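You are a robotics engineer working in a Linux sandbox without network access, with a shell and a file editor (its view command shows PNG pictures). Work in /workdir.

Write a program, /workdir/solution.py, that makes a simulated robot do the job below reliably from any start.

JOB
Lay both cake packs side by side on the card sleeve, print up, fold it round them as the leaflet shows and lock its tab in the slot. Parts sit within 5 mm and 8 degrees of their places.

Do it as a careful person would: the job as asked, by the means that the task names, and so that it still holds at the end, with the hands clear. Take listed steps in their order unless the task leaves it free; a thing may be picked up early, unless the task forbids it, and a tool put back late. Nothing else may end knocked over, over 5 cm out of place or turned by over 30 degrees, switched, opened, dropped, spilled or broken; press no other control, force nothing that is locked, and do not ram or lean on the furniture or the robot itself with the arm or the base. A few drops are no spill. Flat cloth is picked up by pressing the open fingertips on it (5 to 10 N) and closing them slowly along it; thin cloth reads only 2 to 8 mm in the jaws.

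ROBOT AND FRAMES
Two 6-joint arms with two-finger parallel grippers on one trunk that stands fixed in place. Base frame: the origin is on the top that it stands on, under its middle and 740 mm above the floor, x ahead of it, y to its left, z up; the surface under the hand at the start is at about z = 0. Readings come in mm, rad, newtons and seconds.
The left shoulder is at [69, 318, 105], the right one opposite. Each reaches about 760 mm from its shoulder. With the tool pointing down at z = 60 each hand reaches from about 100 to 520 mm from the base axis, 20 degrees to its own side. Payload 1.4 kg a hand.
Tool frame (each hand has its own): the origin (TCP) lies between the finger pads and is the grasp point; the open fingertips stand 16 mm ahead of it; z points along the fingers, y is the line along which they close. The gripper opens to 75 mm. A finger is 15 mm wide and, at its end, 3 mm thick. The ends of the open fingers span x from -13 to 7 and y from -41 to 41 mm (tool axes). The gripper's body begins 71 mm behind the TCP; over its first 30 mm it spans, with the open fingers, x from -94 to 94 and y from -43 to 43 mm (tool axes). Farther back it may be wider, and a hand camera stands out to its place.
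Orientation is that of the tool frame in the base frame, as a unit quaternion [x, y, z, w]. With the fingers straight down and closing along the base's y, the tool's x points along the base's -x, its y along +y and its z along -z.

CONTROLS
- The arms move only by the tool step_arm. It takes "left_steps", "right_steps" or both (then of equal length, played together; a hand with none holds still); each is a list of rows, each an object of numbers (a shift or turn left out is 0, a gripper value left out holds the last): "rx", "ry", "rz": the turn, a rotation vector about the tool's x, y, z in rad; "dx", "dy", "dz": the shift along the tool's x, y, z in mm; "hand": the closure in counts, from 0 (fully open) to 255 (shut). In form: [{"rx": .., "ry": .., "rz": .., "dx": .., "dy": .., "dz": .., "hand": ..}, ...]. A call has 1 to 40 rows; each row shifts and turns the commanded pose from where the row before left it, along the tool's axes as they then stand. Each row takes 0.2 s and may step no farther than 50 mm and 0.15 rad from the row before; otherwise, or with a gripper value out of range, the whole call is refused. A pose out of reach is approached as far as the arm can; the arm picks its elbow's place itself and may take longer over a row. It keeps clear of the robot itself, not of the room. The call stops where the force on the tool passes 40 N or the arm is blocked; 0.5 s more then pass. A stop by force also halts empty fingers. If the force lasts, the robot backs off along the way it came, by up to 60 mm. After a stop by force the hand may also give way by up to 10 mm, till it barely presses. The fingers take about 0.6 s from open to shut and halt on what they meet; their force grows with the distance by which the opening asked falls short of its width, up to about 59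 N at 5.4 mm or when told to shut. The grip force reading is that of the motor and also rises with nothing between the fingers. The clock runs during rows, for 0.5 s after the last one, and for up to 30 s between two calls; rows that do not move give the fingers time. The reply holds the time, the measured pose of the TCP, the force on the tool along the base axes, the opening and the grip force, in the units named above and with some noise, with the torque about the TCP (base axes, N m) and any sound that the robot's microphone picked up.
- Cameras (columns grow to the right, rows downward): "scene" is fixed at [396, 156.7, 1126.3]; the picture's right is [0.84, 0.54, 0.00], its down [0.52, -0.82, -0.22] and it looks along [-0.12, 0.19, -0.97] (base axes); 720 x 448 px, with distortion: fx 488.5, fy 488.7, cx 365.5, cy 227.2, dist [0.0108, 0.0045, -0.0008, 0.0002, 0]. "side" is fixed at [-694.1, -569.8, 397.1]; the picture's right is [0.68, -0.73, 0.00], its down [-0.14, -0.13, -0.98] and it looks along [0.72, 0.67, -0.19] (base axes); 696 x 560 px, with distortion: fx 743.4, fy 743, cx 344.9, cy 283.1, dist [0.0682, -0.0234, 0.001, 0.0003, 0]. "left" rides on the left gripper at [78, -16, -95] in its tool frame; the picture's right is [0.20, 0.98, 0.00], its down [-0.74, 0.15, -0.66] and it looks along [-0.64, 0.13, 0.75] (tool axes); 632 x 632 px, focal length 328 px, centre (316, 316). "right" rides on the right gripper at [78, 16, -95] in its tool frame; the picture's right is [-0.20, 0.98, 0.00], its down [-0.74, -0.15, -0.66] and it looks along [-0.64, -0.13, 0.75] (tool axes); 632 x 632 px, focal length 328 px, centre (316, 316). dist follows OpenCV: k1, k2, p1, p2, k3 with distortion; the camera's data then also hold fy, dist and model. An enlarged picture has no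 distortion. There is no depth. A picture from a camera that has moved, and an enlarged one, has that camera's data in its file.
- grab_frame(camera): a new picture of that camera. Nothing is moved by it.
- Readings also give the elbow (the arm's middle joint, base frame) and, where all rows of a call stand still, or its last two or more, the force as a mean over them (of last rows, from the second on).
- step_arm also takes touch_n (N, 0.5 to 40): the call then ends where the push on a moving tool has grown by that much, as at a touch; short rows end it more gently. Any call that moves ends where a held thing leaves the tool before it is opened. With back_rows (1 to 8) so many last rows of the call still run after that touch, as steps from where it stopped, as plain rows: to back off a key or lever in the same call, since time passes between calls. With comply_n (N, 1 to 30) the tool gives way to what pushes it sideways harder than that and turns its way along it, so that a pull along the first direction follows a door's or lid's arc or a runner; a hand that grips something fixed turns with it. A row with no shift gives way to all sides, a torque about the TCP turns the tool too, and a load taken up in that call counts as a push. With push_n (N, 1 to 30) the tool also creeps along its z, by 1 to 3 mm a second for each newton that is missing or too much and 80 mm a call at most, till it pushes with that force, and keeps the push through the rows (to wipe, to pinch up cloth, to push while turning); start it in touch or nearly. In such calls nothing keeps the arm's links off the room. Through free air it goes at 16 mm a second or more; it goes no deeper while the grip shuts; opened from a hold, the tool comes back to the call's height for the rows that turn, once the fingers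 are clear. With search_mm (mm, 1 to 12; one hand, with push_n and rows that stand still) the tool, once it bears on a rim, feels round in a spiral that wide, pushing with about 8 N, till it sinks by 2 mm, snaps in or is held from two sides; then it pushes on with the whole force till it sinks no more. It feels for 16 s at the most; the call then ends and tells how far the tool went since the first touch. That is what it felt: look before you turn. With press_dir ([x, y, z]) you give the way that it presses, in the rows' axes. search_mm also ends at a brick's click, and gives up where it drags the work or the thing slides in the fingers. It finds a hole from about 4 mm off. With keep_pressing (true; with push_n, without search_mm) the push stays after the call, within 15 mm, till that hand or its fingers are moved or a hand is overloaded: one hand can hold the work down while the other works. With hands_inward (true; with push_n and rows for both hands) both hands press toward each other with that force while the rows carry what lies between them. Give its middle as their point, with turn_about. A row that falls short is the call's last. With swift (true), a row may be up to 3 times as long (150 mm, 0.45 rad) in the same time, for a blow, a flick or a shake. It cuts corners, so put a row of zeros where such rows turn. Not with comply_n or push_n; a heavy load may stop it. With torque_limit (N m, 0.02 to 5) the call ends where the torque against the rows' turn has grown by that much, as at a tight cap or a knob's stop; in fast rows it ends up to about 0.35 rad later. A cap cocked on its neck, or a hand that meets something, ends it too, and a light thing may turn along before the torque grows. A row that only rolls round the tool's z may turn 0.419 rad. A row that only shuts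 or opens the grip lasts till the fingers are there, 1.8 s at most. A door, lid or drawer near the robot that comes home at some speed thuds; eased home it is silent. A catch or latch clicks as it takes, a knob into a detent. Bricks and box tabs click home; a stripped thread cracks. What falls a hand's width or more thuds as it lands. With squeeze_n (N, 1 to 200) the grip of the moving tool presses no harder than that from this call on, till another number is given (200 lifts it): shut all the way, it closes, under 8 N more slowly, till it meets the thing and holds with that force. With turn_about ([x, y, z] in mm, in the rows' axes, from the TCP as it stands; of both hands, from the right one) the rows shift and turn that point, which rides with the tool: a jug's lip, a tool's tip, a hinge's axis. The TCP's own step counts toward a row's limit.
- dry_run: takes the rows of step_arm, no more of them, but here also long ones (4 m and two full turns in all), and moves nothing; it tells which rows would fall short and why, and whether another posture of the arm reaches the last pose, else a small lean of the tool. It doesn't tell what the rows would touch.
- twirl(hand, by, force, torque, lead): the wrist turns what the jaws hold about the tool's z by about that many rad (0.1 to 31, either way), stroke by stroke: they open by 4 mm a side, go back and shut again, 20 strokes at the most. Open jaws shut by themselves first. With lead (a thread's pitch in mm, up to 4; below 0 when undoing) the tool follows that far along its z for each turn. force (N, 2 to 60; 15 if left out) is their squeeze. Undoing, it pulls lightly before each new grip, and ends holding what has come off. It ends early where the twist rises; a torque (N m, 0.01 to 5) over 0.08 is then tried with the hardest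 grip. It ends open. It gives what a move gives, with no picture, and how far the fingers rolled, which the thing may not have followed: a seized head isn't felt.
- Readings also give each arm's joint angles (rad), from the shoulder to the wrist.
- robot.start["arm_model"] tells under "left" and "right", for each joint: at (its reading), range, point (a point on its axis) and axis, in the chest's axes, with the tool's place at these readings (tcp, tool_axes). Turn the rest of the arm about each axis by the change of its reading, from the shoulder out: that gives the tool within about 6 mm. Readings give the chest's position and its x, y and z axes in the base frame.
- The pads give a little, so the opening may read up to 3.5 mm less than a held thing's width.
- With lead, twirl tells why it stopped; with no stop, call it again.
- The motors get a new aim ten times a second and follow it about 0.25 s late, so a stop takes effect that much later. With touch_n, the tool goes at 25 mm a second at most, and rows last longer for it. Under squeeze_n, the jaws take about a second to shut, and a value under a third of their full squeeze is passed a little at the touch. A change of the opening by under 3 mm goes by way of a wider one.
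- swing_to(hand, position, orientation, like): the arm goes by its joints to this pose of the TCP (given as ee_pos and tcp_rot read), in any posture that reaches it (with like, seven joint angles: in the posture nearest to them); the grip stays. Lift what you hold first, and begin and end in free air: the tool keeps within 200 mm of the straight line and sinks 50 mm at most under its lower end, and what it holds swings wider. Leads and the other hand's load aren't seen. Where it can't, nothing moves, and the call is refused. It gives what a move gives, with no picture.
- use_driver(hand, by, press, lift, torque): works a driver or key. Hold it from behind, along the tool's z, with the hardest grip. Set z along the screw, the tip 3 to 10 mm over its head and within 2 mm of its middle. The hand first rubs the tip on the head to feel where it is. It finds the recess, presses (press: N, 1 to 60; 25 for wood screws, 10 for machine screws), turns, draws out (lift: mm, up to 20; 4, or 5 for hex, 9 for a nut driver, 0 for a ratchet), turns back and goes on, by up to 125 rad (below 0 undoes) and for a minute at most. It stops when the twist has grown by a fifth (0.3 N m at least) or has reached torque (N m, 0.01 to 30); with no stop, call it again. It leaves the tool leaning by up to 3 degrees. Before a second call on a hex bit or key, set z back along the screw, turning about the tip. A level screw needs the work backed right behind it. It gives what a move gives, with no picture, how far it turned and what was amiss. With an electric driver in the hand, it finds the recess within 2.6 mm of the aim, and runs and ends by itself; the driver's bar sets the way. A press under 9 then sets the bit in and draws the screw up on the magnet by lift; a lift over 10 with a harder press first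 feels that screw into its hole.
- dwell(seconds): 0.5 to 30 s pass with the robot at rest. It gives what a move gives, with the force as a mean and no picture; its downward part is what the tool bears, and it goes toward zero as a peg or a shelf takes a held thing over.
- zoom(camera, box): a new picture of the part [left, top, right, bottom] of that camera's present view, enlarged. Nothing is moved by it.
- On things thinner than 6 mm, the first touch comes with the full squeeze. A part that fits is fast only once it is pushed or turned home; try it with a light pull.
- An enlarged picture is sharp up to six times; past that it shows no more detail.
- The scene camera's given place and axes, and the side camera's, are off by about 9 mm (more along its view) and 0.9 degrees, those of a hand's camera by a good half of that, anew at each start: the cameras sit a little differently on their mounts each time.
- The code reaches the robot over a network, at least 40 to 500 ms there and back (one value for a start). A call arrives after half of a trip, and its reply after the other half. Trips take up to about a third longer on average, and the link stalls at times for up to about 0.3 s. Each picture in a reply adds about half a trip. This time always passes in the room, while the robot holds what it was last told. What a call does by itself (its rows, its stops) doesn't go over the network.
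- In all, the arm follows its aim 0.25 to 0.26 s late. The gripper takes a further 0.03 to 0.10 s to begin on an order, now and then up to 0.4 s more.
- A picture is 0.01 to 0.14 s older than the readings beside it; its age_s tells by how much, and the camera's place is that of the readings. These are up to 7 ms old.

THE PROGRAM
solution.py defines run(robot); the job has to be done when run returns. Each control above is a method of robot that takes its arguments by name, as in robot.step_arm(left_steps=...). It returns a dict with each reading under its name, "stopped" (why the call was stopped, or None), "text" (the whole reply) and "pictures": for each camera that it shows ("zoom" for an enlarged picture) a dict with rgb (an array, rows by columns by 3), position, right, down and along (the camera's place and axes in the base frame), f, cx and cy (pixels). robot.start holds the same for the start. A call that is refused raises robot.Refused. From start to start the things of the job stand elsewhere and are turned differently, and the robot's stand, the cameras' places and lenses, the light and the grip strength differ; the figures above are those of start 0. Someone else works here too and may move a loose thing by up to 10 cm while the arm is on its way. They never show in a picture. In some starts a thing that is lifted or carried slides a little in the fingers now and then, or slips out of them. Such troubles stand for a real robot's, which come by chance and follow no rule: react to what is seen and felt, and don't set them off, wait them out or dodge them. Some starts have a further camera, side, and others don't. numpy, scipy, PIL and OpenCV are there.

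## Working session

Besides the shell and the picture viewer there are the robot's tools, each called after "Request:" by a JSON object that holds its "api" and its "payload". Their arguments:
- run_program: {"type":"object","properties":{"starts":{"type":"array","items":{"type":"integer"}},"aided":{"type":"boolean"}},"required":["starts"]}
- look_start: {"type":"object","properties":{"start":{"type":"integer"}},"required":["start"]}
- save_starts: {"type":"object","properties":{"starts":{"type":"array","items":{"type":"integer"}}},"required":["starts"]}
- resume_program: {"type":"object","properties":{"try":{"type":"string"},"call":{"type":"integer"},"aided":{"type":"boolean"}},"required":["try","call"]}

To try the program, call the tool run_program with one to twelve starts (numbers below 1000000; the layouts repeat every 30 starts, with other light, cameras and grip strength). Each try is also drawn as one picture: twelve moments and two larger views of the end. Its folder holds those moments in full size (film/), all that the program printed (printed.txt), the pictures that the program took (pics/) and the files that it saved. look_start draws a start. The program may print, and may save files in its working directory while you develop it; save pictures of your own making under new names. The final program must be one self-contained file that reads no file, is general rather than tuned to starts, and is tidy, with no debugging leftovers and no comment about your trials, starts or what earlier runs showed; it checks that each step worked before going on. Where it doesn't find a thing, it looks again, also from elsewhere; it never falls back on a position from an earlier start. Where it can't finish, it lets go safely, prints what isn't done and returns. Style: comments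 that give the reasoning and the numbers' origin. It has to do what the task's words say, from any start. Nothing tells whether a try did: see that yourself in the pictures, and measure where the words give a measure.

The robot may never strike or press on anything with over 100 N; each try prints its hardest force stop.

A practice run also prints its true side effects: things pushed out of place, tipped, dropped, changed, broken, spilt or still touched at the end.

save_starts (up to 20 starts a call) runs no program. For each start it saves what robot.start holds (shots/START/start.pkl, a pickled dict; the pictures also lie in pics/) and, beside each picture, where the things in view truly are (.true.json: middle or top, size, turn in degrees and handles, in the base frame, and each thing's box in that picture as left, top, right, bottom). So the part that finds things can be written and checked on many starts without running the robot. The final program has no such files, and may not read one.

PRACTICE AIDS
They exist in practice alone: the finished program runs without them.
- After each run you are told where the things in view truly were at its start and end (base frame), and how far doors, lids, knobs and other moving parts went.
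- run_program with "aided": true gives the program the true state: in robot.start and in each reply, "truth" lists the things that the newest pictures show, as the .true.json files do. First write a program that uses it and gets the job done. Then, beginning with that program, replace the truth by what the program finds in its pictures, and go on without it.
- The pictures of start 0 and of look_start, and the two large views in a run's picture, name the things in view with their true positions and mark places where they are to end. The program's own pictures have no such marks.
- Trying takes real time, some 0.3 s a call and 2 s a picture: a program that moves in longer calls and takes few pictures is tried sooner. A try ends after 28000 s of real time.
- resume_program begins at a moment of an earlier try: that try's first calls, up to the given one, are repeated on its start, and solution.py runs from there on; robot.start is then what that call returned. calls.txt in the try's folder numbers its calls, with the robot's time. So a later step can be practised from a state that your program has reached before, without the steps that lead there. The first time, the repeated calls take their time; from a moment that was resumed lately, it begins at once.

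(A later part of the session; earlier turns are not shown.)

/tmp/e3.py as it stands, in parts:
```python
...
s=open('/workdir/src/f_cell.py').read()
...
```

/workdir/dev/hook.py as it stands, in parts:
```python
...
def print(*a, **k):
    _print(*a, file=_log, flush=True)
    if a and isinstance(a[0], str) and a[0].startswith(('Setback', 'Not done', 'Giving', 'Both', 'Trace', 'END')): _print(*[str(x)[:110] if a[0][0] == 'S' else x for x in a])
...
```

Request:
{"api": "run_program", "payload": {"starts": [222,223,224,225,226,227,228,229,230,231,232,233]}}

```text
start 222: the program ran to its end; ended at 423 s after 222 calls; force stops 0; side effects: none; picture: runs/080_start222/film.png
truly, at the start (base frame, mm): card sleeve middle [225.0, 228.0, 1.0], turned -155.0 degrees; cake pack middle [374.0, 334.0, 20.0], turned -141.0 degrees; cake pack middle [353.0, 557.0, 20.0], turned -180.0 degrees; twin pack leaflet middle [422.0, 89.0, 133.0], turned -117.0 degrees; card sleeve side wall middle [150.0, 193.0, 1.0], turned to -0.0 degrees (shut 90.0, open 0.0); card sleeve top panel middle [82.0, 161.0, 1.0], turned to -0.0 degrees (shut 90.0, open 0.0)
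truly, at the end (base frame, mm): card sleeve middle [371.0, 476.0, 1.0], turned 121.0 degrees; cake pack middle [356.0, 504.0, 22.0], turned -149.0 degrees; cake pack middle [382.0, 461.0, 22.0], turned -149.0 degrees; card sleeve tab wall middle [395.0, 437.0, 23.0], turned to 86.8 degrees (shut 90.0, open 0.0); card sleeve top panel middle [367.0, 484.0, 44.0], turned to 93.0 degrees (shut 90.0, open 0.0); twin pack leaflet middle [422.0, 89.0, 133.0], turned -117.0 degrees; card sleeve side wall middle [340.0, 529.0, 23.0], turned to 86.9 degrees (shut 90.0, open 0.0)
truly, parts that move: card sleeve side wall turns from 90 (shut) to 0 (open) degrees: -0 at the start, -0.1 to 94.4 on the way, 86.9 at the end; card sleeve top panel turns from 90 (shut) to 0 (open) degrees: -0 at the start, -0.2 to 93 on the way, 93 at the end; card sleeve tab wall turns from 90 (shut) to 0 (open) degrees: 20 at the start, 19.5 to 141.1 on the way, 86.8 at the end
Both packs are in the sleeve, and its tab is locked.

start 223: the program ran to its end; ended at 468 s after 249 calls; force stops 0; side effects: none; picture: runs/080_start223/film.png
truly, at the start (base frame, mm): card sleeve middle [237.0, 332.0, 1.0], turned -143.0 degrees; cake pack middle [342.0, 441.0, 20.0], turned 118.0 degrees; cake pack middle [431.0, 338.0, 20.0], turned -102.0 degrees; card sleeve side wall middle [171.0, 283.0, 1.0], turned to -0.0 degrees (shut 90.0, open 0.0); twin pack leaflet middle [292.0, 51.0, 133.0], turned -140.0 degrees; card sleeve top panel middle [111.0, 238.0, 1.0], turned to -0.0 degrees (shut 90.0, open 0.0); card sleeve tab wall middle [52.0, 194.0, 8.0], turned to 20.0 degrees (shut 90.0, open 0.0)
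truly, at the end (base frame, mm): card sleeve middle [418.0, 507.0, 1.0], turned 125.0 degrees; cake pack middle [399.0, 533.0, 22.0], turned 35.0 degrees; cake pack middle [430.0, 493.0, 22.0], turned 35.0 degrees; card sleeve top panel middle [413.0, 515.0, 44.0], turned to 93.2 degrees (shut 90.0, open 0.0); card sleeve side wall middle [382.0, 557.0, 23.0], turned to 86.7 degrees (shut 90.0, open 0.0); card sleeve tab wall middle [444.0, 470.0, 23.0], turned to 87.6 degrees (shut 90.0, open 0.0); twin pack leaflet middle [292.0, 51.0, 133.0], turned -140.0 degrees
truly, parts that move: card sleeve side wall turns from 90 (shut) to 0 (open) degrees: -0 at the start, -0.1 to 95.7 on the way, 86.7 at the end; card sleeve top panel turns from 90 (shut) to 0 (open) degrees: -0 at the start, -0.2 to 93.2 on the way, 93.2 at the end; card sleeve tab wall turns from 90 (shut) to 0 (open) degrees: 20 at the start, 19.3 to 142.9 on the way, 87.6 at the end
Both packs are in the sleeve, and its tab is locked.

start 224: the program ran to its end; ended at 511 s after 244 calls; force stops 0; side effects: none; picture: runs/080_start224/film.png
truly, at the start (base frame, mm): card sleeve middle [101.0, 138.0, 1.0], turned -120.0 degrees; cake pack middle [265.0, 219.0, 20.0], turned -147.0 degrees; cake pack middle [272.0, 417.0, 20.0], turned -161.0 degrees; twin pack leaflet middle [257.0, -39.0, 133.0], turned -138.0 degrees; card sleeve tab wall middle [-16.0, -61.0, 8.0], turned to 20.0 degrees (shut 90.0, open 0.0); card sleeve top panel middle [21.0, 3.0, 1.0], turned to -0.0 degrees (shut 90.0, open 0.0); card sleeve side wall middle [59.0, 67.0, 1.0], turned to -0.0 degrees (shut 90.0, open 0.0)
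truly, at the end (base frame, mm): card sleeve middle [382.0, 474.0, 1.0], turned 131.0 degrees; cake pack middle [393.0, 463.0, 22.0], turned -138.0 degrees; cake pack middle [360.0, 500.0, 22.0], turned -138.0 degrees; card sleeve tab wall middle [411.0, 441.0, 23.0], turned to 84.1 degrees (shut 90.0, open 0.0); card sleeve top panel middle [374.0, 482.0, 44.0], turned to 95.9 degrees (shut 90.0, open 0.0); twin pack leaflet middle [257.0, -39.0, 133.0], turned -138.0 degrees; card sleeve side wall middle [340.0, 521.0, 23.0], turned to 84.0 degrees (shut 90.0, open 0.0)
truly, parts that move: card sleeve tab wall turns from 90 (shut) to 0 (open) degrees: 20 at the start, 19.7 to 141.3 on the way, 84.1 at the end; card sleeve top panel turns from 90 (shut) to 0 (open) degrees: -0 at the start, -0.1 to 95.9 on the way, 95.9 at the end; card sleeve side wall turns from 90 (shut) to 0 (open) degrees: -0 at the start, -0 to 95.7 on the way, 84 at the end
Both packs are in the sleeve, and its tab is locked.

start 225: the program ran to its end; ended at 555 s after 297 calls; force stops 0; side effects: none; picture: runs/080_start225/film.png
truly, at the start (base frame, mm): card sleeve middle [227.0, 326.0, 1.0], turned -158.0 degrees; cake pack middle [307.0, 492.0, 20.0], turned -89.0 degrees; cake pack middle [528.0, 436.0, 20.0], turned 62.0 degrees; card sleeve side wall middle [151.0, 295.0, 1.0], turned to -0.0 degrees (shut 90.0, open 0.0); card sleeve top panel middle [81.0, 266.0, 1.0], turned to -0.0 degrees (shut 90.0, open 0.0); card sleeve tab wall middle [13.0, 238.0, 8.0], turned to 20.0 degrees (shut 90.0, open 0.0); twin pack leaflet middle [342.0, 126.0, 133.0], turned -136.0 degrees
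truly, at the end (base frame, mm): card sleeve middle [366.0, 493.0, 1.0], turned 120.0 degrees; cake pack middle [352.0, 522.0, 22.0], turned 30.0 degrees; cake pack middle [376.0, 478.0, 22.0], turned 30.0 degrees; card sleeve tab wall middle [389.0, 454.0, 23.0], turned to 86.4 degrees (shut 90.0, open 0.0); twin pack leaflet middle [342.0, 126.0, 133.0], turned -136.0 degrees; card sleeve top panel middle [362.0, 501.0, 44.0], turned to 93.2 degrees (shut 90.0, open 0.0); card sleeve side wall middle [335.0, 546.0, 23.0], turned to 86.7 degrees (shut 90.0, open 0.0)
truly, parts that move: card sleeve side wall turns from 90 (shut) to 0 (open) degrees: -0 at the start, -0 to 93.8 on the way, 86.7 at the end; card sleeve top panel turns from 90 (shut) to 0 (open) degrees: -0 at the start, -0.1 to 93.2 on the way, 93.2 at the end; card sleeve tab wall turns from 90 (shut) to 0 (open) degrees: 20 at the start, 19.8 to 141.5 on the way, 86.4 at the end
Setback: the fingers came down on something
Both packs are in the sleeve, and its tab is locked.

start 226: the program ran to its end; ended at 456 s after 213 calls; force stops 0; side effects: none; picture: runs/080_start226/film.png
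truly, at the start (base frame, mm): card sleeve middle [266.0, 244.0, 1.0], turned -150.0 degrees; cake pack middle [323.0, 477.0, 20.0], turned -58.0 degrees; cake pack middle [594.0, 417.0, 20.0], turned 93.0 degrees; twin pack leaflet middle [459.0, 61.0, 133.0], turned -121.0 degrees; card sleeve side wall middle [195.0, 203.0, 1.0], turned to -0.0 degrees (shut 90.0, open 0.0); card sleeve top panel middle [129.0, 166.0, 1.0], turned to -0.0 degrees (shut 90.0, open 0.0); card sleeve tab wall middle [65.0, 129.0, 8.0], turned to 20.0 degrees (shut 90.0, open 0.0)
truly, at the end (base frame, mm): card sleeve middle [397.0, 441.0, 1.0], turned 118.0 degrees; cake pack middle [383.0, 468.0, 22.0], turned -153.0 degrees; cake pack middle [407.0, 425.0, 22.0], turned 27.0 degrees; twin pack leaflet middle [459.0, 61.0, 133.0], turned -121.0 degrees; card sleeve tab wall middle [418.0, 400.0, 23.0], turned to 90.2 degrees (shut 90.0, open 0.0); card sleeve top panel middle [393.0, 447.0, 44.0], turned to 90.9 degrees (shut 90.0, open 0.0); card sleeve side wall middle [368.0, 494.0, 23.0], turned to 89.0 degrees (shut 90.0, open 0.0)
truly, parts that move: card sleeve side wall turns from 90 (shut) to 0 (open) degrees: -0 at the start, -0.1 to 94.4 on the way, 89 at the end; card sleeve top panel turns from 90 (shut) to 0 (open) degrees: -0 at the start, -0.1 to 90.9 on the way, 90.9 at the end; card sleeve tab wall turns from 90 (shut) to 0 (open) degrees: 20 at the start, 19.4 to 140.6 on the way, 90.2 at the end
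Both packs are in the sleeve, and its tab is locked.

start 227: the program ran to its end; ended at 521 s after 256 calls; force stops 0; side effects: none; picture: runs/080_start227/film.png
truly, at the start (base frame, mm): card sleeve middle [226.0, 260.0, 1.0], turned -108.0 degrees; cake pack middle [271.0, 432.0, 20.0], turned 108.0 degrees; cake pack middle [411.0, 528.0, 20.0], turned -11.0 degrees; card sleeve tab wall middle [154.0, 40.0, 8.0], turned to 20.0 degrees (shut 90.0, open 0.0); twin pack leaflet middle [433.0, 90.0, 133.0], turned -144.0 degrees; card sleeve side wall middle [200.0, 182.0, 1.0], turned to -0.0 degrees (shut 90.0, open 0.0); card sleeve top panel middle [177.0, 110.0, 1.0], turned to -0.0 degrees (shut 90.0, open 0.0)
truly, at the end (base frame, mm): card sleeve middle [448.0, 481.0, 1.0], turned 127.0 degrees; cake pack middle [459.0, 467.0, 22.0], turned 37.0 degrees; cake pack middle [429.0, 507.0, 22.0], turned 37.0 degrees; card sleeve side wall middle [411.0, 530.0, 23.0], turned to 86.7 degrees (shut 90.0, open 0.0); card sleeve top panel middle [442.0, 488.0, 44.0], turned to 93.2 degrees (shut 90.0, open 0.0); card sleeve tab wall middle [475.0, 445.0, 23.0], turned to 86.3 degrees (shut 90.0, open 0.0); twin pack leaflet middle [433.0, 90.0, 133.0], turned -144.0 degrees
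truly, parts that move: card sleeve tab wall turns from 90 (shut) to 0 (open) degrees: 20 at the start, 19.3 to 140.3 on the way, 86.3 at the end; card sleeve side wall turns from 90 (shut) to 0 (open) degrees: -0 at the start, -0 to 95.7 on the way, 86.7 at the end; card sleeve top panel turns from 90 (shut) to 0 (open) degrees: -0 at the start, -0.1 to 93.2 on the way, 93.2 at the end
Setback: the fingers came down on something
Both packs are in the sleeve, and its tab is locked.

start 228: the program ran to its end; ended at 601 s after 269 calls; force stops 0; side effects: none; picture: runs/080_start228/film.png
truly, at the start (base frame, mm): card sleeve middle [197.0, 407.0, 1.0], turned -106.0 degrees; cake pack middle [362.0, 257.0, 20.0], turned -36.0 degrees; cake pack middle [424.0, 450.0, 20.0], turned -51.0 degrees; twin pack leaflet middle [360.0, -29.0, 133.0], turned -139.0 degrees; card sleeve side wall middle [174.0, 328.0, 1.0], turned to -0.0 degrees (shut 90.0, open 0.0); card sleeve top panel middle [153.0, 256.0, 1.0], turned to -0.0 degrees (shut 90.0, open 0.0)
truly, at the end (base frame, mm): card sleeve middle [388.0, 466.0, 1.0], turned 130.0 degrees; cake pack middle [401.0, 452.0, 22.0], turned 40.0 degrees; cake pack middle [368.0, 490.0, 22.0], turned -140.0 degrees; twin pack leaflet middle [360.0, -29.0, 133.0], turned -139.0 degrees; card sleeve side wall middle [348.0, 513.0, 23.0], turned to 88.8 degrees (shut 90.0, open 0.0); card sleeve top panel middle [383.0, 472.0, 44.0], turned to 91.1 degrees (shut 90.0, open 0.0); card sleeve tab wall middle [417.0, 432.0, 23.0], turned to 90.2 degrees (shut 90.0, open 0.0)
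truly, parts that move: card sleeve side wall turns from 90 (shut) to 0 (open) degrees: -0 at the start, -0.1 to 99.8 on the way, 88.8 at the end; card sleeve top panel turns from 90 (shut) to 0 (open) degrees: -0 at the start, -0.3 to 91.1 on the way, 91.1 at the end; card sleeve tab wall turns from 90 (shut) to 0 (open) degrees: 20 at the start, 19.4 to 141.1 on the way, 90.2 at the end
Setback: the tab cannot be made out
Setback: the top cannot be made out
Both packs are in the sleeve, and its tab is locked.

start 229: the program ran to its end; ended at 462 s after 237 calls; force stops 0; side effects: none; picture: runs/080_start229/film.png
truly, at the start (base frame, mm): card sleeve middle [70.0, -131.0, 1.0], turned 100.0 degrees; cake pack middle [191.0, -403.0, 20.0], turned 115.0 degrees; cake pack middle [46.0, -511.0, 20.0], turned -34.0 degrees; card sleeve tab wall middle [29.0, 97.0, 8.0], turned to 20.0 degrees (shut 90.0, open 0.0)
truly, at the end (base frame, mm): card sleeve middle [30.0, -656.0, 1.0], turned 5.0 degrees; cake pack middle [12.0, -658.0, 22.0], turned -85.0 degrees; cake pack middle [62.0, -653.0, 22.0], turned -85.0 degrees; card sleeve tab wall middle [-15.0, -659.0, 23.0], turned to 87.9 degrees (shut 90.0, open 0.0); card sleeve top panel middle [39.0, -655.0, 44.0], turned to 92.4 degrees (shut 90.0, open 0.0); card sleeve side wall middle [91.0, -650.0, 23.0], turned to 87.5 degrees (shut 90.0, open 0.0); twin pack leaflet middle [-189.0, -217.0, 133.0], turned 96.0 degrees
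truly, parts that move: card sleeve tab wall turns from 90 (shut) to 0 (open) degrees: 20 at the start, 19.5 to 140.3 on the way, 87.9 at the end; card sleeve side wall turns from 90 (shut) to 0 (open) degrees: -0 at the start, -0.1 to 95.7 on the way, 87.5 at the end; card sleeve top panel turns from 90 (shut) to 0 (open) degrees: -0 at the start, -0.3 to 92.4 on the way, 92.4 at the end
Both packs are in the sleeve, and its tab is locked.

start 230: the program ran to its end; ended at 444 s after 233 calls; force stops 0; side effects: none; picture: runs/080_start230/film.png
truly, at the start (base frame, mm): card sleeve middle [237.0, 248.0, 1.0], turned 174.0 degrees; cake pack middle [347.0, 428.0, 20.0], turned 173.0 degrees; cake pack middle [448.0, 574.0, 20.0], turned 142.0 degrees; twin pack leaflet middle [405.0, 79.0, 133.0], turned -133.0 degrees; card sleeve side wall middle [155.0, 256.0, 1.0], turned to -0.0 degrees (shut 90.0, open 0.0); card sleeve top panel middle [80.0, 264.0, 1.0], turned to -0.0 degrees (shut 90.0, open 0.0); card sleeve tab wall middle [7.0, 271.0, 8.0], turned to 20.0 degrees (shut 90.0, open 0.0)
truly, at the end (base frame, mm): card sleeve middle [373.0, 437.0, 1.0], turned 120.0 degrees; cake pack middle [380.0, 423.0, 22.0], turned 30.0 degrees; cake pack middle [355.0, 466.0, 22.0], turned -150.0 degrees; card sleeve side wall middle [342.0, 492.0, 23.0], turned to 83.3 degrees (shut 90.0, open 0.0); card sleeve top panel middle [367.0, 448.0, 44.0], turned to 96.6 degrees (shut 90.0, open 0.0); twin pack leaflet middle [405.0, 79.0, 133.0], turned -133.0 degrees; card sleeve tab wall middle [395.0, 399.0, 23.0], turned to 83.6 degrees (shut 90.0, open 0.0)
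truly, parts that move: card sleeve side wall turns from 90 (shut) to 0 (open) degrees: -0 at the start, -0 to 90.1 on the way, 83.3 at the end; card sleeve top panel turns from 90 (shut) to 0 (open) degrees: -0 at the start, -0.3 to 96.6 on the way, 96.6 at the end; card sleeve tab wall turns from 90 (shut) to 0 (open) degrees: 20 at the start, 19.7 to 141.6 on the way, 83.6 at the end
Both packs are in the sleeve, and its tab is locked.

start 231: the program ran to its end; ended at 416 s after 200 calls; force stops 0; side effects: none; picture: runs/080_start231/film.png
truly, at the start (base frame, mm): card sleeve middle [134.0, 188.0, 1.0], turned -92.0 degrees; cake pack middle [221.0, 357.0, 20.0], turned 124.0 degrees; cake pack middle [279.0, 547.0, 20.0], turned -89.0 degrees; card sleeve tab wall middle [127.0, -43.0, 8.0], turned to 20.0 degrees (shut 90.0, open 0.0); twin pack leaflet middle [425.0, 227.0, 133.0], turned -94.0 degrees; card sleeve top panel middle [129.0, 31.0, 1.0], turned to -0.0 degrees (shut 90.0, open 0.0)
truly, at the end (base frame, mm): card sleeve middle [140.0, 597.0, 1.0], turned 170.0 degrees; cake pack middle [158.0, 593.0, 22.0], turned -100.0 degrees; cake pack middle [110.0, 604.0, 22.0], turned -100.0 degrees; card sleeve tab wall middle [185.0, 588.0, 23.0], turned to 89.2 degrees (shut 90.0, open 0.0); card sleeve top panel middle [132.0, 598.0, 44.0], turned to 91.3 degrees (shut 90.0, open 0.0); twin pack leaflet middle [425.0, 227.0, 133.0], turned -94.0 degrees; card sleeve side wall middle [80.0, 608.0, 23.0], turned to 88.7 degrees (shut 90.0, open 0.0)
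truly, parts that move: card sleeve tab wall turns from 90 (shut) to 0 (open) degrees: 20 at the start, 19.7 to 140.6 on the way, 89.2 at the end; card sleeve top panel turns from 90 (shut) to 0 (open) degrees: -0 at the start, -0.3 to 91.3 on the way, 91.3 at the end; card sleeve side wall turns from 90 (shut) to 0 (open) degrees: -0 at the start, -0.1 to 95.7 on the way, 88.7 at the end
Both packs are in the sleeve, and its tab is locked.

start 232: the program ran to its end; ended at 374 s after 198 calls; force stops 0; side effects: none; picture: runs/080_start232/film.png
truly, at the start (base frame, mm): card sleeve middle [226.0, 321.0, 1.0], turned 143.0 degrees; cake pack middle [398.0, 350.0, 20.0], turned 122.0 degrees; cake pack middle [343.0, 544.0, 20.0], turned 8.0 degrees; card sleeve tab wall middle [42.0, 461.0, 8.0], turned to 20.0 degrees (shut 90.0, open 0.0); card sleeve top panel middle [100.0, 417.0, 1.0], turned to -0.0 degrees (shut 90.0, open 0.0); card sleeve side wall middle [160.0, 371.0, 1.0], turned to -0.0 degrees (shut 90.0, open 0.0); twin pack leaflet middle [451.0, 51.0, 133.0], turned -139.0 degrees
truly, at the end (base frame, mm): card sleeve middle [452.0, 488.0, 1.0], turned 122.0 degrees; cake pack middle [435.0, 514.0, 22.0], turned -149.0 degrees; cake pack middle [463.0, 473.0, 22.0], turned 31.0 degrees; card sleeve side wall middle [420.0, 540.0, 23.0], turned to 89.2 degrees (shut 90.0, open 0.0); card sleeve top panel middle [448.0, 495.0, 45.0], turned to 90.7 degrees (shut 90.0, open 0.0); card sleeve tab wall middle [476.0, 450.0, 23.0], turned to 90.5 degrees (shut 90.0, open 0.0); twin pack leaflet middle [451.0, 51.0, 133.0], turned -139.0 degrees
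truly, parts that move: card sleeve tab wall turns from 90 (shut) to 0 (open) degrees: 20 at the start, 19.7 to 139.9 on the way, 90.5 at the end; card sleeve top panel turns from 90 (shut) to 0 (open) degrees: -0 at the start, -0 to 90.7 on the way, 90.7 at the end; card sleeve side wall turns from 90 (shut) to 0 (open) degrees: -0 at the start, -0 to 95.4 on the way, 89.2 at the end
Both packs are in the sleeve, and its tab is locked.

start 233: the program ran to its end; ended at 484 s after 249 calls; force stops 0; side effects: none; picture: runs/080_start233/film.png
truly, at the start (base frame, mm): card sleeve middle [162.0, 171.0, 1.0], turned -178.0 degrees; cake pack middle [233.0, 328.0, 20.0], turned -167.0 degrees; cake pack middle [371.0, 417.0, 20.0], turned -95.0 degrees; twin pack leaflet middle [416.0, 67.0, 133.0], turned -147.0 degrees; card sleeve side wall middle [80.0, 168.0, 1.0], turned to -0.0 degrees (shut 90.0, open 0.0); card sleeve top panel middle [5.0, 166.0, 1.0], turned to -0.0 degrees (shut 90.0, open 0.0)
truly, at the end (base frame, mm): card sleeve middle [464.0, 492.0, 1.0], turned 125.0 degrees; cake pack middle [474.0, 480.0, 22.0], turned -145.0 degrees; cake pack middle [443.0, 520.0, 22.0], turned -145.0 degrees; card sleeve side wall middle [427.0, 544.0, 23.0], turned to 82.8 degrees (shut 90.0, open 0.0); card sleeve top panel middle [457.0, 502.0, 44.0], turned to 96.9 degrees (shut 90.0, open 0.0); twin pack leaflet middle [416.0, 67.0, 133.0], turned -147.0 degrees; card sleeve tab wall middle [489.0, 456.0, 24.0], turned to 83.2 degrees (shut 90.0, open 0.0)
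truly, parts that move: card sleeve side wall turns from 90 (shut) to 0 (open) degrees: -0 at the start, -0.1 to 94.7 on the way, 82.8 at the end; card sleeve top panel turns from 90 (shut) to 0 (open) degrees: -0 at the start, -0.3 to 96.9 on the way, 96.9 at the end; card sleeve tab wall turns from 90 (shut) to 0 (open) degrees: 20 at the start, 19.3 to 138.7 on the way, 83.2 at the end
Both packs are in the sleeve, and its tab is locked.
```

```bash
cd /workdir; ls runs/080_start233; cat > /tmp/chk.py <<'EOF'
import numpy as np
D={222:((371,476,121),(356,504,-149),(382,461,-149)),
223:((418,507,125),(399,533,35),(430,493,35)),
224:((382,474,131),(393,463,-138),(360,500,-138)),
225:((366,493,120),(352,522,30),(376,478,30)),
226:((397,441,118),(383,468,-153),(407,425,27)),
227:((448,481,127),(459,467,37),(429,507,37)),
228:((388,466,130),(401,452,40),(368,490,-140)),
229:((30,-656,5),(12,-658,-85),(62,-653,-85)),
230:((373,437,120),(380,423,30),(355,466,-150)),
231:((140,597,170),(158,593,-100),(110,604,-100)),
232:((452,488,122),(435,514,-149),(463,473,31)),
233:((464,492,125),(474,480,-145),(443,520,-145))}
for k,(s,*ps) in D.items():
    a=np.radians(s[2]);R=np.array([[np.cos(a),np.sin(a)],[-np.sin(a),np.cos(a)]])
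    o=sorted([(*(R@(np.array(p[:2])-s[:2])),(p[2]-s[2]-90+90)%180-90) for p in ps],reverse=True)
    print(k,[ (round(x-t,1),round(y,1),w) for (x,y,w),t in zip(o,(32.5,-17.5))])
EOF
python3 /tmp/chk.py | sed 's/np.float64//g'
```

```text
calls.txt
film
film.png
pics
printed.txt
solution.py
222 [((-0.8), (-1.6), 0), ((-1.0), (-1.7), 0)]
223 [((-0.3), (0.7), 0), ((-0.9), (-1.8), 0)]
224 [((1.6), (-0.5), 1), ((2.0), (-1.1), 1)]
225 [((-0.4), (-2.4), 0), ((-0.5), (-1.2), 0)]
226 [((-2.1), (-0.3), -1), ((-1.3), (-1.3), -1)]
227 [((-0.3), (-0.5), 0), ((-0.3), (-0.4), 0)]
228 [((-1.3), (-0.1), 0), ((-1.6), (-1.0), 0)]
229 [((-0.4), (0.2), 0), ((-0.6), (-0.4), 0)]
230 [((1.6), (1.1), 0), ((1.9), (0.9), 0)]
231 [((-1.7), (-1.7), 0), ((-0.9), (0.8), 0)]
232 [((-1.4), (0.6), -1), ((-1.0), (-1.4), -1)]
233 [((2.5), (1.1), 0), ((1.9), (-1.3), 0)]
```

View /workdir/runs/080_start233/film.png

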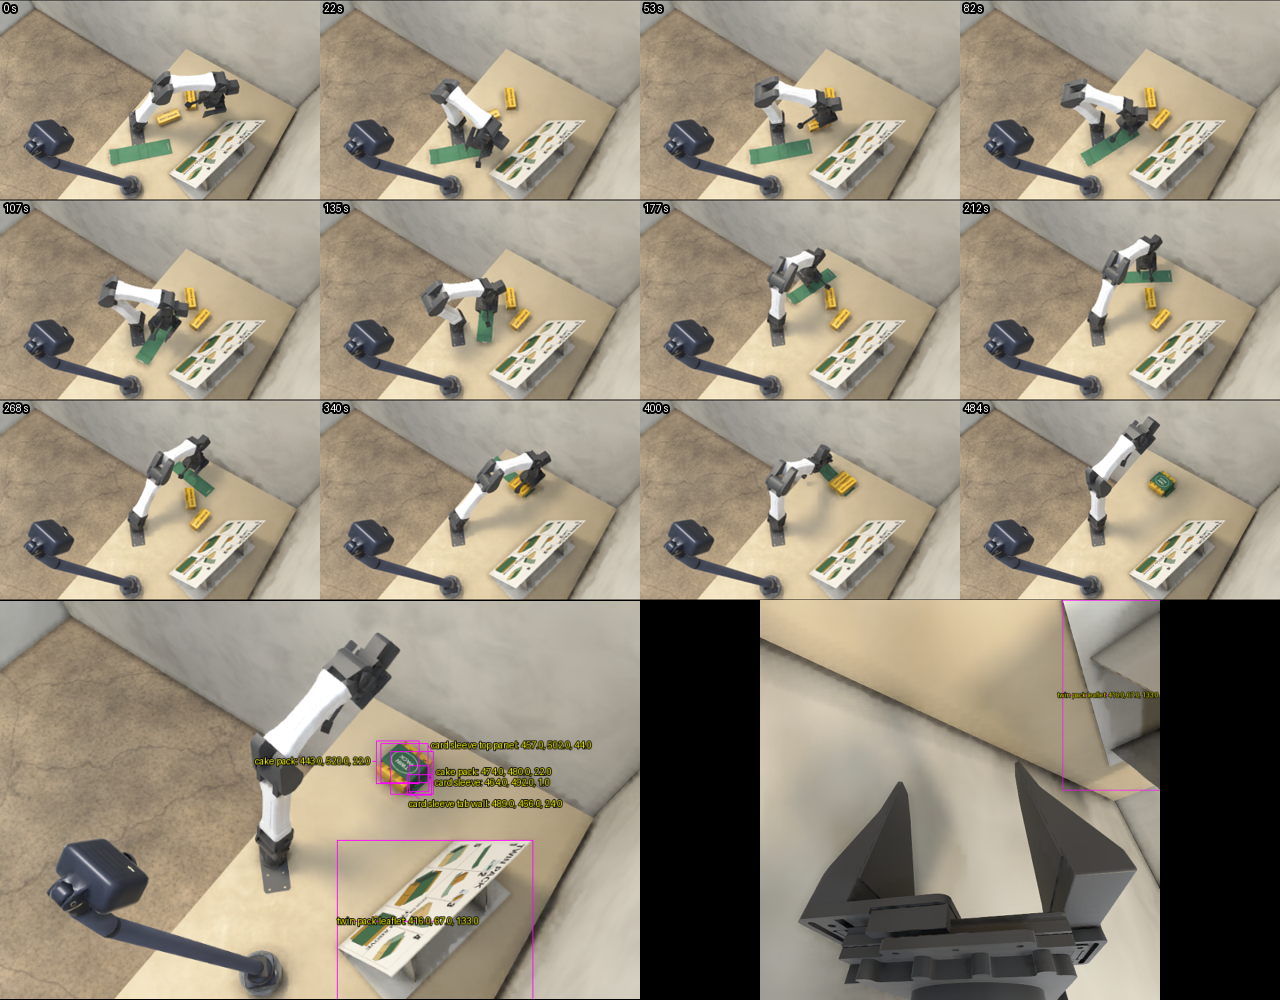

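Request:
{"api": "run_program", "payload": {"starts": [234,235,236,237,238,239,240,241,242,243,244,245]}}

```text
start 234: the program ran to its end; ended at 504 s after 259 calls; force stops 0; side effects: none; picture: runs/081_start234/film.png
truly, at the start (base frame, mm): card sleeve middle [239.0, 244.0, 1.0], turned 131.0 degrees; cake pack middle [264.0, 397.0, 20.0], turned -53.0 degrees; cake pack middle [372.0, 430.0, 20.0], turned -41.0 degrees; card sleeve tab wall middle [86.0, 418.0, 8.0], turned to 20.0 degrees (shut 90.0, open 0.0); twin pack leaflet middle [361.0, -6.0, 133.0], turned -145.0 degrees; card sleeve top panel middle [135.0, 362.0, 1.0], turned to -0.0 degrees (shut 90.0, open 0.0); card sleeve side wall middle [184.0, 306.0, 1.0], turned to -0.0 degrees (shut 90.0, open 0.0)
truly, at the end (base frame, mm): card sleeve middle [450.0, 492.0, 1.0], turned 116.0 degrees; cake pack middle [459.0, 478.0, 22.0], turned 26.0 degrees; cake pack middle [436.0, 522.0, 22.0], turned 26.0 degrees; card sleeve top panel middle [446.0, 502.0, 44.0], turned to 95.3 degrees (shut 90.0, open 0.0); card sleeve side wall middle [423.0, 548.0, 23.0], turned to 84.6 degrees (shut 90.0, open 0.0); card sleeve tab wall middle [470.0, 452.0, 23.0], turned to 83.7 degrees (shut 90.0, open 0.0); twin pack leaflet middle [361.0, -6.0, 133.0], turned -145.0 degrees
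truly, parts that move: card sleeve tab wall turns from 90 (shut) to 0 (open) degrees: 20 at the start, 19.7 to 140.4 on the way, 83.7 at the end; card sleeve top panel turns from 90 (shut) to 0 (open) degrees: -0 at the start, -0.3 to 95.3 on the way, 95.3 at the end; card sleeve side wall turns from 90 (shut) to 0 (open) degrees: -0 at the start, -0 to 94.4 on the way, 84.6 at the end
Both packs are in the sleeve, and its tab is locked.

start 235: the program ran to its end; ended at 476 s after 225 calls; force stops 0; side effects: none; picture: runs/081_start235/film.png
truly, at the start (base frame, mm): card sleeve middle [128.0, 188.0, 1.0], turned -169.0 degrees; cake pack middle [286.0, 320.0, 20.0], turned 121.0 degrees; cake pack middle [371.0, 451.0, 20.0], turned 163.0 degrees; twin pack leaflet middle [414.0, 54.0, 133.0], turned -119.0 degrees; card sleeve side wall middle [47.0, 172.0, 1.0], turned to -0.0 degrees (shut 90.0, open 0.0)
truly, at the end (base frame, mm): card sleeve middle [380.0, 467.0, 1.0], turned 120.0 degrees; cake pack middle [390.0, 450.0, 22.0], turned -150.0 degrees; cake pack middle [365.0, 493.0, 22.0], turned -150.0 degrees; card sleeve tab wall middle [403.0, 427.0, 23.0], turned to 89.3 degrees (shut 90.0, open 0.0); card sleeve top panel middle [376.0, 473.0, 44.0], turned to 91.4 degrees (shut 90.0, open 0.0); card sleeve side wall middle [350.0, 520.0, 23.0], turned to 88.6 degrees (shut 90.0, open 0.0); twin pack leaflet middle [414.0, 54.0, 133.0], turned -119.0 degrees
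truly, parts that move: card sleeve side wall turns from 90 (shut) to 0 (open) degrees: -0 at the start, -0.1 to 95.7 on the way, 88.6 at the end; card sleeve top panel turns from 90 (shut) to 0 (open) degrees: -0 at the start, -0.4 to 91.4 on the way, 91.4 at the end; card sleeve tab wall turns from 90 (shut) to 0 (open) degrees: 20 at the start, 19.4 to 141.5 on the way, 89.3 at the end
Both packs are in the sleeve, and its tab is locked.

start 236: the program ran to its end; ended at 416 s after 217 calls; force stops 0; side effects: none; picture: runs/081_start236/film.png
truly, at the start (base frame, mm): card sleeve middle [254.0, 256.0, 1.0], turned -133.0 degrees; cake pack middle [336.0, 441.0, 20.0], turned -1.0 degrees; cake pack middle [455.0, 540.0, 20.0], turned 152.0 degrees; twin pack leaflet middle [395.0, 62.0, 133.0], turned -121.0 degrees; card sleeve side wall middle [197.0, 196.0, 1.0], turned to -0.0 degrees (shut 90.0, open 0.0); card sleeve top panel middle [145.0, 142.0, 1.0], turned to -0.0 degrees (shut 90.0, open 0.0); card sleeve tab wall middle [95.0, 88.0, 8.0], turned to 20.0 degrees (shut 90.0, open 0.0)
truly, at the end (base frame, mm): card sleeve middle [436.0, 537.0, 1.0], turned 132.0 degrees; cake pack middle [448.0, 523.0, 22.0], turned 42.0 degrees; cake pack middle [415.0, 560.0, 22.0], turned -138.0 degrees; card sleeve tab wall middle [466.0, 503.0, 23.0], turned to 88.1 degrees (shut 90.0, open 0.0); card sleeve top panel middle [431.0, 543.0, 44.0], turned to 92.0 degrees (shut 90.0, open 0.0); card sleeve side wall middle [396.0, 583.0, 23.0], turned to 87.9 degrees (shut 90.0, open 0.0); twin pack leaflet middle [395.0, 62.0, 133.0], turned -121.0 degrees
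truly, parts that move: card sleeve side wall turns from 90 (shut) to 0 (open) degrees: -0 at the start, -0.1 to 95.3 on the way, 87.9 at the end; card sleeve top panel turns from 90 (shut) to 0 (open) degrees: -0 at the start, -0.1 to 92 on the way, 92 at the end; card sleeve tab wall turns from 90 (shut) to 0 (open) degrees: 20 at the start, 19.7 to 140.8 on the way, 88.1 at the end
Both packs are in the sleeve, and its tab is locked.

start 237: the program ran to its end; ended at 353 s after 164 calls; force stops 0; side effects: none; picture: runs/081_start237/film.png
truly, at the start (base frame, mm): card sleeve middle [234.0, 221.0, 1.0], turned 25.0 degrees; cake pack middle [258.0, 422.0, 20.0], turned -37.0 degrees; cake pack middle [453.0, 461.0, 20.0], turned -9.0 degrees; card sleeve top panel middle [377.0, 288.0, 1.0], turned to -0.0 degrees (shut 90.0, open 0.0); card sleeve side wall middle [309.0, 256.0, 1.0], turned to -0.0 degrees (shut 90.0, open 0.0); card sleeve tab wall middle [443.0, 319.0, 8.0], turned to 20.0 degrees (shut 90.0, open 0.0); twin pack leaflet middle [516.0, 129.0, 133.0], turned -121.0 degrees
truly, at the end (base frame, mm): card sleeve middle [408.0, 458.0, 1.0], turned 113.0 degrees; cake pack middle [393.0, 486.0, 22.0], turned 23.0 degrees; cake pack middle [415.0, 441.0, 22.0], turned -157.0 degrees; card sleeve tab wall middle [425.0, 416.0, 23.0], turned to 88.4 degrees (shut 90.0, open 0.0); card sleeve top panel middle [404.0, 466.0, 44.0], turned to 92.7 degrees (shut 90.0, open 0.0); twin pack leaflet middle [516.0, 129.0, 133.0], turned -121.0 degrees; card sleeve side wall middle [384.0, 514.0, 23.0], turned to 87.2 degrees (shut 90.0, open 0.0)
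truly, parts that move: card sleeve top panel turns from 90 (shut) to 0 (open) degrees: -0 at the start, -0 to 92.7 on the way, 92.7 at the end; card sleeve side wall turns from 90 (shut) to 0 (open) degrees: -0 at the start, -0 to 95.4 on the way, 87.2 at the end; card sleeve tab wall turns from 90 (shut) to 0 (open) degrees: 20 at the start, 19.9 to 140.5 on the way, 88.4 at the end
Both packs are in the sleeve, and its tab is locked.

start 238: the program ran to its end; ended at 374 s after 198 calls; force stops 0; side effects: none; picture: runs/081_start238/film.png
truly, at the start (base frame, mm): card sleeve middle [269.0, 204.0, 1.0], turned -171.0 degrees; cake pack middle [425.0, 391.0, 20.0], turned -15.0 degrees; cake pack middle [441.0, 572.0, 20.0], turned 146.0 degrees; twin pack leaflet middle [338.0, -20.0, 133.0], turned -142.0 degrees; card sleeve side wall middle [188.0, 191.0, 1.0], turned to -0.0 degrees (shut 90.0, open 0.0); card sleeve top panel middle [113.0, 179.0, 1.0], turned to -0.0 degrees (shut 90.0, open 0.0); card sleeve tab wall middle [41.0, 167.0, 8.0], turned to 20.0 degrees (shut 90.0, open 0.0)
truly, at the end (base frame, mm): card sleeve middle [395.0, 467.0, 1.0], turned 134.0 degrees; cake pack middle [409.0, 457.0, 22.0], turned 44.0 degrees; cake pack middle [374.0, 493.0, 22.0], turned -136.0 degrees; card sleeve tab wall middle [425.0, 434.0, 23.0], turned to 86.8 degrees (shut 90.0, open 0.0); card sleeve top panel middle [388.0, 474.0, 44.0], turned to 94.0 degrees (shut 90.0, open 0.0); twin pack leaflet middle [338.0, -20.0, 133.0], turned -142.0 degrees; card sleeve side wall middle [351.0, 511.0, 23.0], turned to 85.9 degrees (shut 90.0, open 0.0)
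truly, parts that move: card sleeve side wall turns from 90 (shut) to 0 (open) degrees: -0 at the start, -0 to 95.7 on the way, 85.9 at the end; card sleeve top panel turns from 90 (shut) to 0 (open) degrees: -0 at the start, -0.1 to 94 on the way, 94 at the end; card sleeve tab wall turns from 90 (shut) to 0 (open) degrees: 20 at the start, 19.5 to 141 on the way, 86.8 at the end
Both packs are in the sleeve, and its tab is locked.

start 239: the program ran to its end; ended at 507 s after 233 calls; force stops 0; side effects: none; picture: runs/081_start239/film.png
truly, at the start (base frame, mm): card sleeve middle [228.0, 286.0, 1.0], turned -135.0 degrees; cake pack middle [390.0, 533.0, 20.0], turned 119.0 degrees; cake pack middle [517.0, 381.0, 20.0], turned 135.0 degrees; twin pack leaflet middle [391.0, 76.0, 133.0], turned -137.0 degrees; card sleeve side wall middle [170.0, 228.0, 1.0], turned to -0.0 degrees (shut 90.0, open 0.0)
truly, at the end (base frame, mm): card sleeve middle [463.0, 519.0, 1.0], turned 127.0 degrees; cake pack middle [474.0, 504.0, 22.0], turned 37.0 degrees; cake pack middle [444.0, 544.0, 22.0], turned -143.0 degrees; card sleeve tab wall middle [491.0, 483.0, 23.0], turned to 89.1 degrees (shut 90.0, open 0.0); card sleeve top panel middle [459.0, 526.0, 44.0], turned to 91.3 degrees (shut 90.0, open 0.0); card sleeve side wall middle [427.0, 568.0, 23.0], turned to 88.7 degrees (shut 90.0, open 0.0); twin pack leaflet middle [391.0, 76.0, 133.0], turned -137.0 degrees
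truly, parts that move: card sleeve side wall turns from 90 (shut) to 0 (open) degrees: -0 at the start, -0.1 to 94.7 on the way, 88.7 at the end; card sleeve top panel turns from 90 (shut) to 0 (open) degrees: -0 at the start, -0.1 to 91.3 on the way, 91.3 at the end; card sleeve tab wall turns from 90 (shut) to 0 (open) degrees: 20 at the start, 19.8 to 141.1 on the way, 89.1 at the end
Setback: stopped in row 14 (left hand): the held thing left the tool; the commanded pose is now the measured one
Both packs are in the sleeve, and its tab is locked.

start 240: the program ran to its end; ended at 292 s after 145 calls; force stops 0; side effects: none; picture: runs/081_start240/film.png
truly, at the start (base frame, mm): card sleeve middle [189.0, 221.0, 1.0], turned 62.0 degrees; cake pack middle [286.0, 492.0, 20.0], turned 146.0 degrees; cake pack middle [434.0, 553.0, 20.0], turned -165.0 degrees; card sleeve tab wall middle [297.0, 425.0, 8.0], turned to 20.0 degrees (shut 90.0, open 0.0); card sleeve top panel middle [263.0, 360.0, 1.0], turned to -0.0 degrees (shut 90.0, open 0.0); twin pack leaflet middle [430.0, 24.0, 133.0], turned -122.0 degrees; card sleeve side wall middle [228.0, 294.0, 1.0], turned to -0.0 degrees (shut 90.0, open 0.0)
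truly, at the end (base frame, mm): card sleeve middle [358.0, 408.0, 1.0], turned 114.0 degrees; cake pack middle [345.0, 436.0, 22.0], turned -156.0 degrees; cake pack middle [366.0, 391.0, 22.0], turned -156.0 degrees; twin pack leaflet middle [430.0, 24.0, 133.0], turned -122.0 degrees; card sleeve tab wall middle [377.0, 366.0, 23.0], turned to 87.4 degrees (shut 90.0, open 0.0); card sleeve top panel middle [355.0, 416.0, 44.0], turned to 92.2 degrees (shut 90.0, open 0.0); card sleeve side wall middle [333.0, 464.0, 23.0], turned to 87.7 degrees (shut 90.0, open 0.0)
truly, parts that move: card sleeve tab wall turns from 90 (shut) to 0 (open) degrees: 20 at the start, 19.7 to 142.1 on the way, 87.4 at the end; card sleeve top panel turns from 90 (shut) to 0 (open) degrees: -0 at the start, -0 to 92.2 on the way, 92.2 at the end; card sleeve side wall turns from 90 (shut) to 0 (open) degrees: -0 at the start, -0 to 94.6 on the way, 87.7 at the end
Both packs are in the sleeve, and its tab is locked.

start 241: the program ran to its end; ended at 546 s after 239 calls; force stops 0; side effects: none; picture: runs/081_start241/film.png
truly, at the start (base frame, mm): card sleeve middle [219.0, 256.0, 1.0], turned -138.0 degrees; cake pack middle [213.0, 436.0, 20.0], turned -75.0 degrees; cake pack middle [415.0, 560.0, 20.0], turned 161.0 degrees; twin pack leaflet middle [342.0, 113.0, 133.0], turned -143.0 degrees; card sleeve side wall middle [158.0, 201.0, 1.0], turned to -0.0 degrees (shut 90.0, open 0.0)
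truly, at the end (base frame, mm): card sleeve middle [444.0, 541.0, 1.0], turned 132.0 degrees; cake pack middle [455.0, 527.0, 22.0], turned -138.0 degrees; cake pack middle [421.0, 564.0, 22.0], turned -138.0 degrees; card sleeve side wall middle [402.0, 587.0, 23.0], turned to 86.6 degrees (shut 90.0, open 0.0); twin pack leaflet middle [342.0, 113.0, 133.0], turned -143.0 degrees; card sleeve top panel middle [437.0, 548.0, 44.0], turned to 93.3 degrees (shut 90.0, open 0.0); card sleeve tab wall middle [473.0, 507.0, 23.0], turned to 87.4 degrees (shut 90.0, open 0.0)
truly, parts that move: card sleeve side wall turns from 90 (shut) to 0 (open) degrees: -0 at the start, -0 to 95.7 on the way, 86.6 at the end; card sleeve top panel turns from 90 (shut) to 0 (open) degrees: -0 at the start, -0.1 to 93.3 on the way, 93.3 at the end; card sleeve tab wall turns from 90 (shut) to 0 (open) degrees: 20 at the start, 19.5 to 140.9 on the way, 87.4 at the end
Setback: stopped in row 13 (left hand): the held thing left the tool; the commanded pose is now the measured one
Both packs are in the sleeve, and its tab is locked.

start 242: the program ran to its end; ended at 529 s after 251 calls; force stops 0; side effects: none; picture: runs/081_start242/film.png
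truly, at the start (base frame, mm): card sleeve middle [250.0, 296.0, 1.0], turned -127.0 degrees; cake pack middle [483.0, 383.0, 20.0], turned -76.0 degrees; cake pack middle [332.0, 540.0, 20.0], turned 88.0 degrees; twin pack leaflet middle [453.0, 71.0, 133.0], turned -140.0 degrees; card sleeve side wall middle [201.0, 230.0, 1.0], turned to -0.0 degrees (shut 90.0, open 0.0); card sleeve tab wall middle [112.0, 111.0, 8.0], turned to 20.0 degrees (shut 90.0, open 0.0)
truly, at the end (base frame, mm): card sleeve middle [367.0, 425.0, 1.0], turned 119.0 degrees; cake pack middle [374.0, 412.0, 22.0], turned -151.0 degrees; cake pack middle [350.0, 456.0, 22.0], turned -151.0 degrees; card sleeve tab wall middle [388.0, 387.0, 23.0], turned to 82.5 degrees (shut 90.0, open 0.0); card sleeve top panel middle [361.0, 436.0, 44.0], turned to 97.0 degrees (shut 90.0, open 0.0); card sleeve side wall middle [337.0, 481.0, 23.0], turned to 82.9 degrees (shut 90.0, open 0.0); twin pack leaflet middle [453.0, 71.0, 133.0], turned -140.0 degrees
truly, parts that move: card sleeve side wall turns from 90 (shut) to 0 (open) degrees: -0 at the start, -0.1 to 95.7 on the way, 82.9 at the end; card sleeve tab wall turns from 90 (shut) to 0 (open) degrees: 20 at the start, 19.8 to 141 on the way, 82.5 at the end; card sleeve top panel turns from 90 (shut) to 0 (open) degrees: -0 at the start, -0.1 to 97 on the way, 97 at the end
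Setback: the hand is held back
Setback: stopped in row 14 (left hand): the held thing left the tool; the commanded pose is now the measured one
Both packs are in the sleeve, and its tab is locked.

start 243: the program ran to its end; ended at 450 s after 243 calls; force stops 0; side effects: none; picture: runs/081_start243/film.png
truly, at the start (base frame, mm): card sleeve middle [201.0, 216.0, 1.0], turned 155.0 degrees; cake pack middle [332.0, 318.0, 20.0], turned 144.0 degrees; cake pack middle [359.0, 499.0, 20.0], turned 102.0 degrees; twin pack leaflet middle [411.0, 16.0, 133.0], turned -137.0 degrees; card sleeve tab wall middle [-10.0, 312.0, 8.0], turned to 20.0 degrees (shut 90.0, open 0.0); card sleeve top panel middle [57.0, 282.0, 1.0], turned to -0.0 degrees (shut 90.0, open 0.0); card sleeve side wall middle [126.0, 251.0, 1.0], turned to -0.0 degrees (shut 90.0, open 0.0)
truly, at the end (base frame, mm): card sleeve middle [396.0, 438.0, 1.0], turned 111.0 degrees; cake pack middle [384.0, 467.0, 22.0], turned -159.0 degrees; cake pack middle [403.0, 421.0, 22.0], turned 21.0 degrees; card sleeve top panel middle [392.0, 446.0, 44.0], turned to 93.1 degrees (shut 90.0, open 0.0); card sleeve side wall middle [373.0, 495.0, 23.0], turned to 86.8 degrees (shut 90.0, open 0.0); card sleeve tab wall middle [412.0, 395.0, 23.0], turned to 85.6 degrees (shut 90.0, open 0.0); twin pack leaflet middle [411.0, 16.0, 133.0], turned -137.0 degrees
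truly, parts that move: card sleeve tab wall turns from 90 (shut) to 0 (open) degrees: 20 at the start, 19.6 to 140.8 on the way, 85.6 at the end; card sleeve top panel turns from 90 (shut) to 0 (open) degrees: -0 at the start, -0.3 to 93.1 on the way, 93.1 at the end; card sleeve side wall turns from 90 (shut) to 0 (open) degrees: -0 at the start, -0 to 94.9 on the way, 86.8 at the end
Both packs are in the sleeve, and its tab is locked.

start 244: the program ran to its end; ended at 495 s after 203 calls; force stops 0; side effects: none; picture: runs/081_start244/film.png
truly, at the start (base frame, mm): card sleeve middle [164.0, 120.0, 1.0], turned 137.0 degrees; cake pack middle [219.0, 402.0, 20.0], turned 127.0 degrees; cake pack middle [367.0, 496.0, 20.0], turned 102.0 degrees; twin pack leaflet middle [356.0, -5.0, 133.0], turned -129.0 degrees; card sleeve tab wall middle [-4.0, 278.0, 8.0], turned to 20.0 degrees (shut 90.0, open 0.0); card sleeve top panel middle [50.0, 228.0, 1.0], turned to -0.0 degrees (shut 90.0, open 0.0); card sleeve side wall middle [104.0, 176.0, 1.0], turned to -0.0 degrees (shut 90.0, open 0.0)
truly, at the end (base frame, mm): card sleeve middle [453.0, 491.0, 1.0], turned 119.0 degrees; cake pack middle [437.0, 518.0, 22.0], turned -151.0 degrees; cake pack middle [462.0, 475.0, 22.0], turned 29.0 degrees; card sleeve side wall middle [424.0, 545.0, 23.0], turned to 88.2 degrees (shut 90.0, open 0.0); twin pack leaflet middle [356.0, -5.0, 133.0], turned -129.0 degrees; card sleeve top panel middle [449.0, 498.0, 44.0], turned to 91.7 degrees (shut 90.0, open 0.0); card sleeve tab wall middle [475.0, 451.0, 23.0], turned to 88.5 degrees (shut 90.0, open 0.0)
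truly, parts that move: card sleeve tab wall turns from 90 (shut) to 0 (open) degrees: 20 at the start, 19.9 to 140.8 on the way, 88.5 at the end; card sleeve top panel turns from 90 (shut) to 0 (open) degrees: -0 at the start, -0.3 to 91.7 on the way, 91.7 at the end; card sleeve side wall turns from 90 (shut) to 0 (open) degrees: -0 at the start, -0 to 95.7 on the way, 88.2 at the end
Both packs are in the sleeve, and its tab is locked.

start 245: the program ran to its end; ended at 426 s after 196 calls; force stops 0; side effects: none; picture: runs/081_start245/film.png
truly, at the start (base frame, mm): card sleeve middle [158.0, -167.0, 1.0], turned -158.0 degrees; cake pack middle [213.0, -332.0, 20.0], turned 93.0 degrees; cake pack middle [-4.0, -537.0, 20.0], turned -65.0 degrees; card sleeve side wall middle [81.0, -197.0, 1.0], turned to -0.0 degrees (shut 90.0, open 0.0); card sleeve top panel middle [11.0, -225.0, 1.0], turned to -0.0 degrees (shut 90.0, open 0.0)
truly, at the end (base frame, mm): card sleeve middle [170.0, -639.0, 1.0], turned -166.0 degrees; cake pack middle [185.0, -636.0, 22.0], turned 104.0 degrees; cake pack middle [136.0, -648.0, 22.0], turned -76.0 degrees; card sleeve tab wall middle [212.0, -629.0, 23.0], turned to 84.5 degrees (shut 90.0, open 0.0); card sleeve top panel middle [158.0, -642.0, 44.0], turned to 96.1 degrees (shut 90.0, open 0.0); card sleeve side wall middle [109.0, -654.0, 23.0], turned to 83.7 degrees (shut 90.0, open 0.0)
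truly, parts that move: card sleeve side wall turns from 90 (shut) to 0 (open) degrees: -0 at the start, -0 to 95.7 on the way, 83.7 at the end; card sleeve top panel turns from 90 (shut) to 0 (open) degrees: -0 at the start, -0.2 to 96.1 on the way, 96.1 at the end; card sleeve tab wall turns from 90 (shut) to 0 (open) degrees: 20 at the start, 19.6 to 142.2 on the way, 84.5 at the end
Setback: right hand out of reach, approached as far as the arm can: row 17 (row 17: the arm would meet the robot's body; short by 19.0 mm and 0.052 rad)
Both packs are in the sleeve, and its tab is locked.
```

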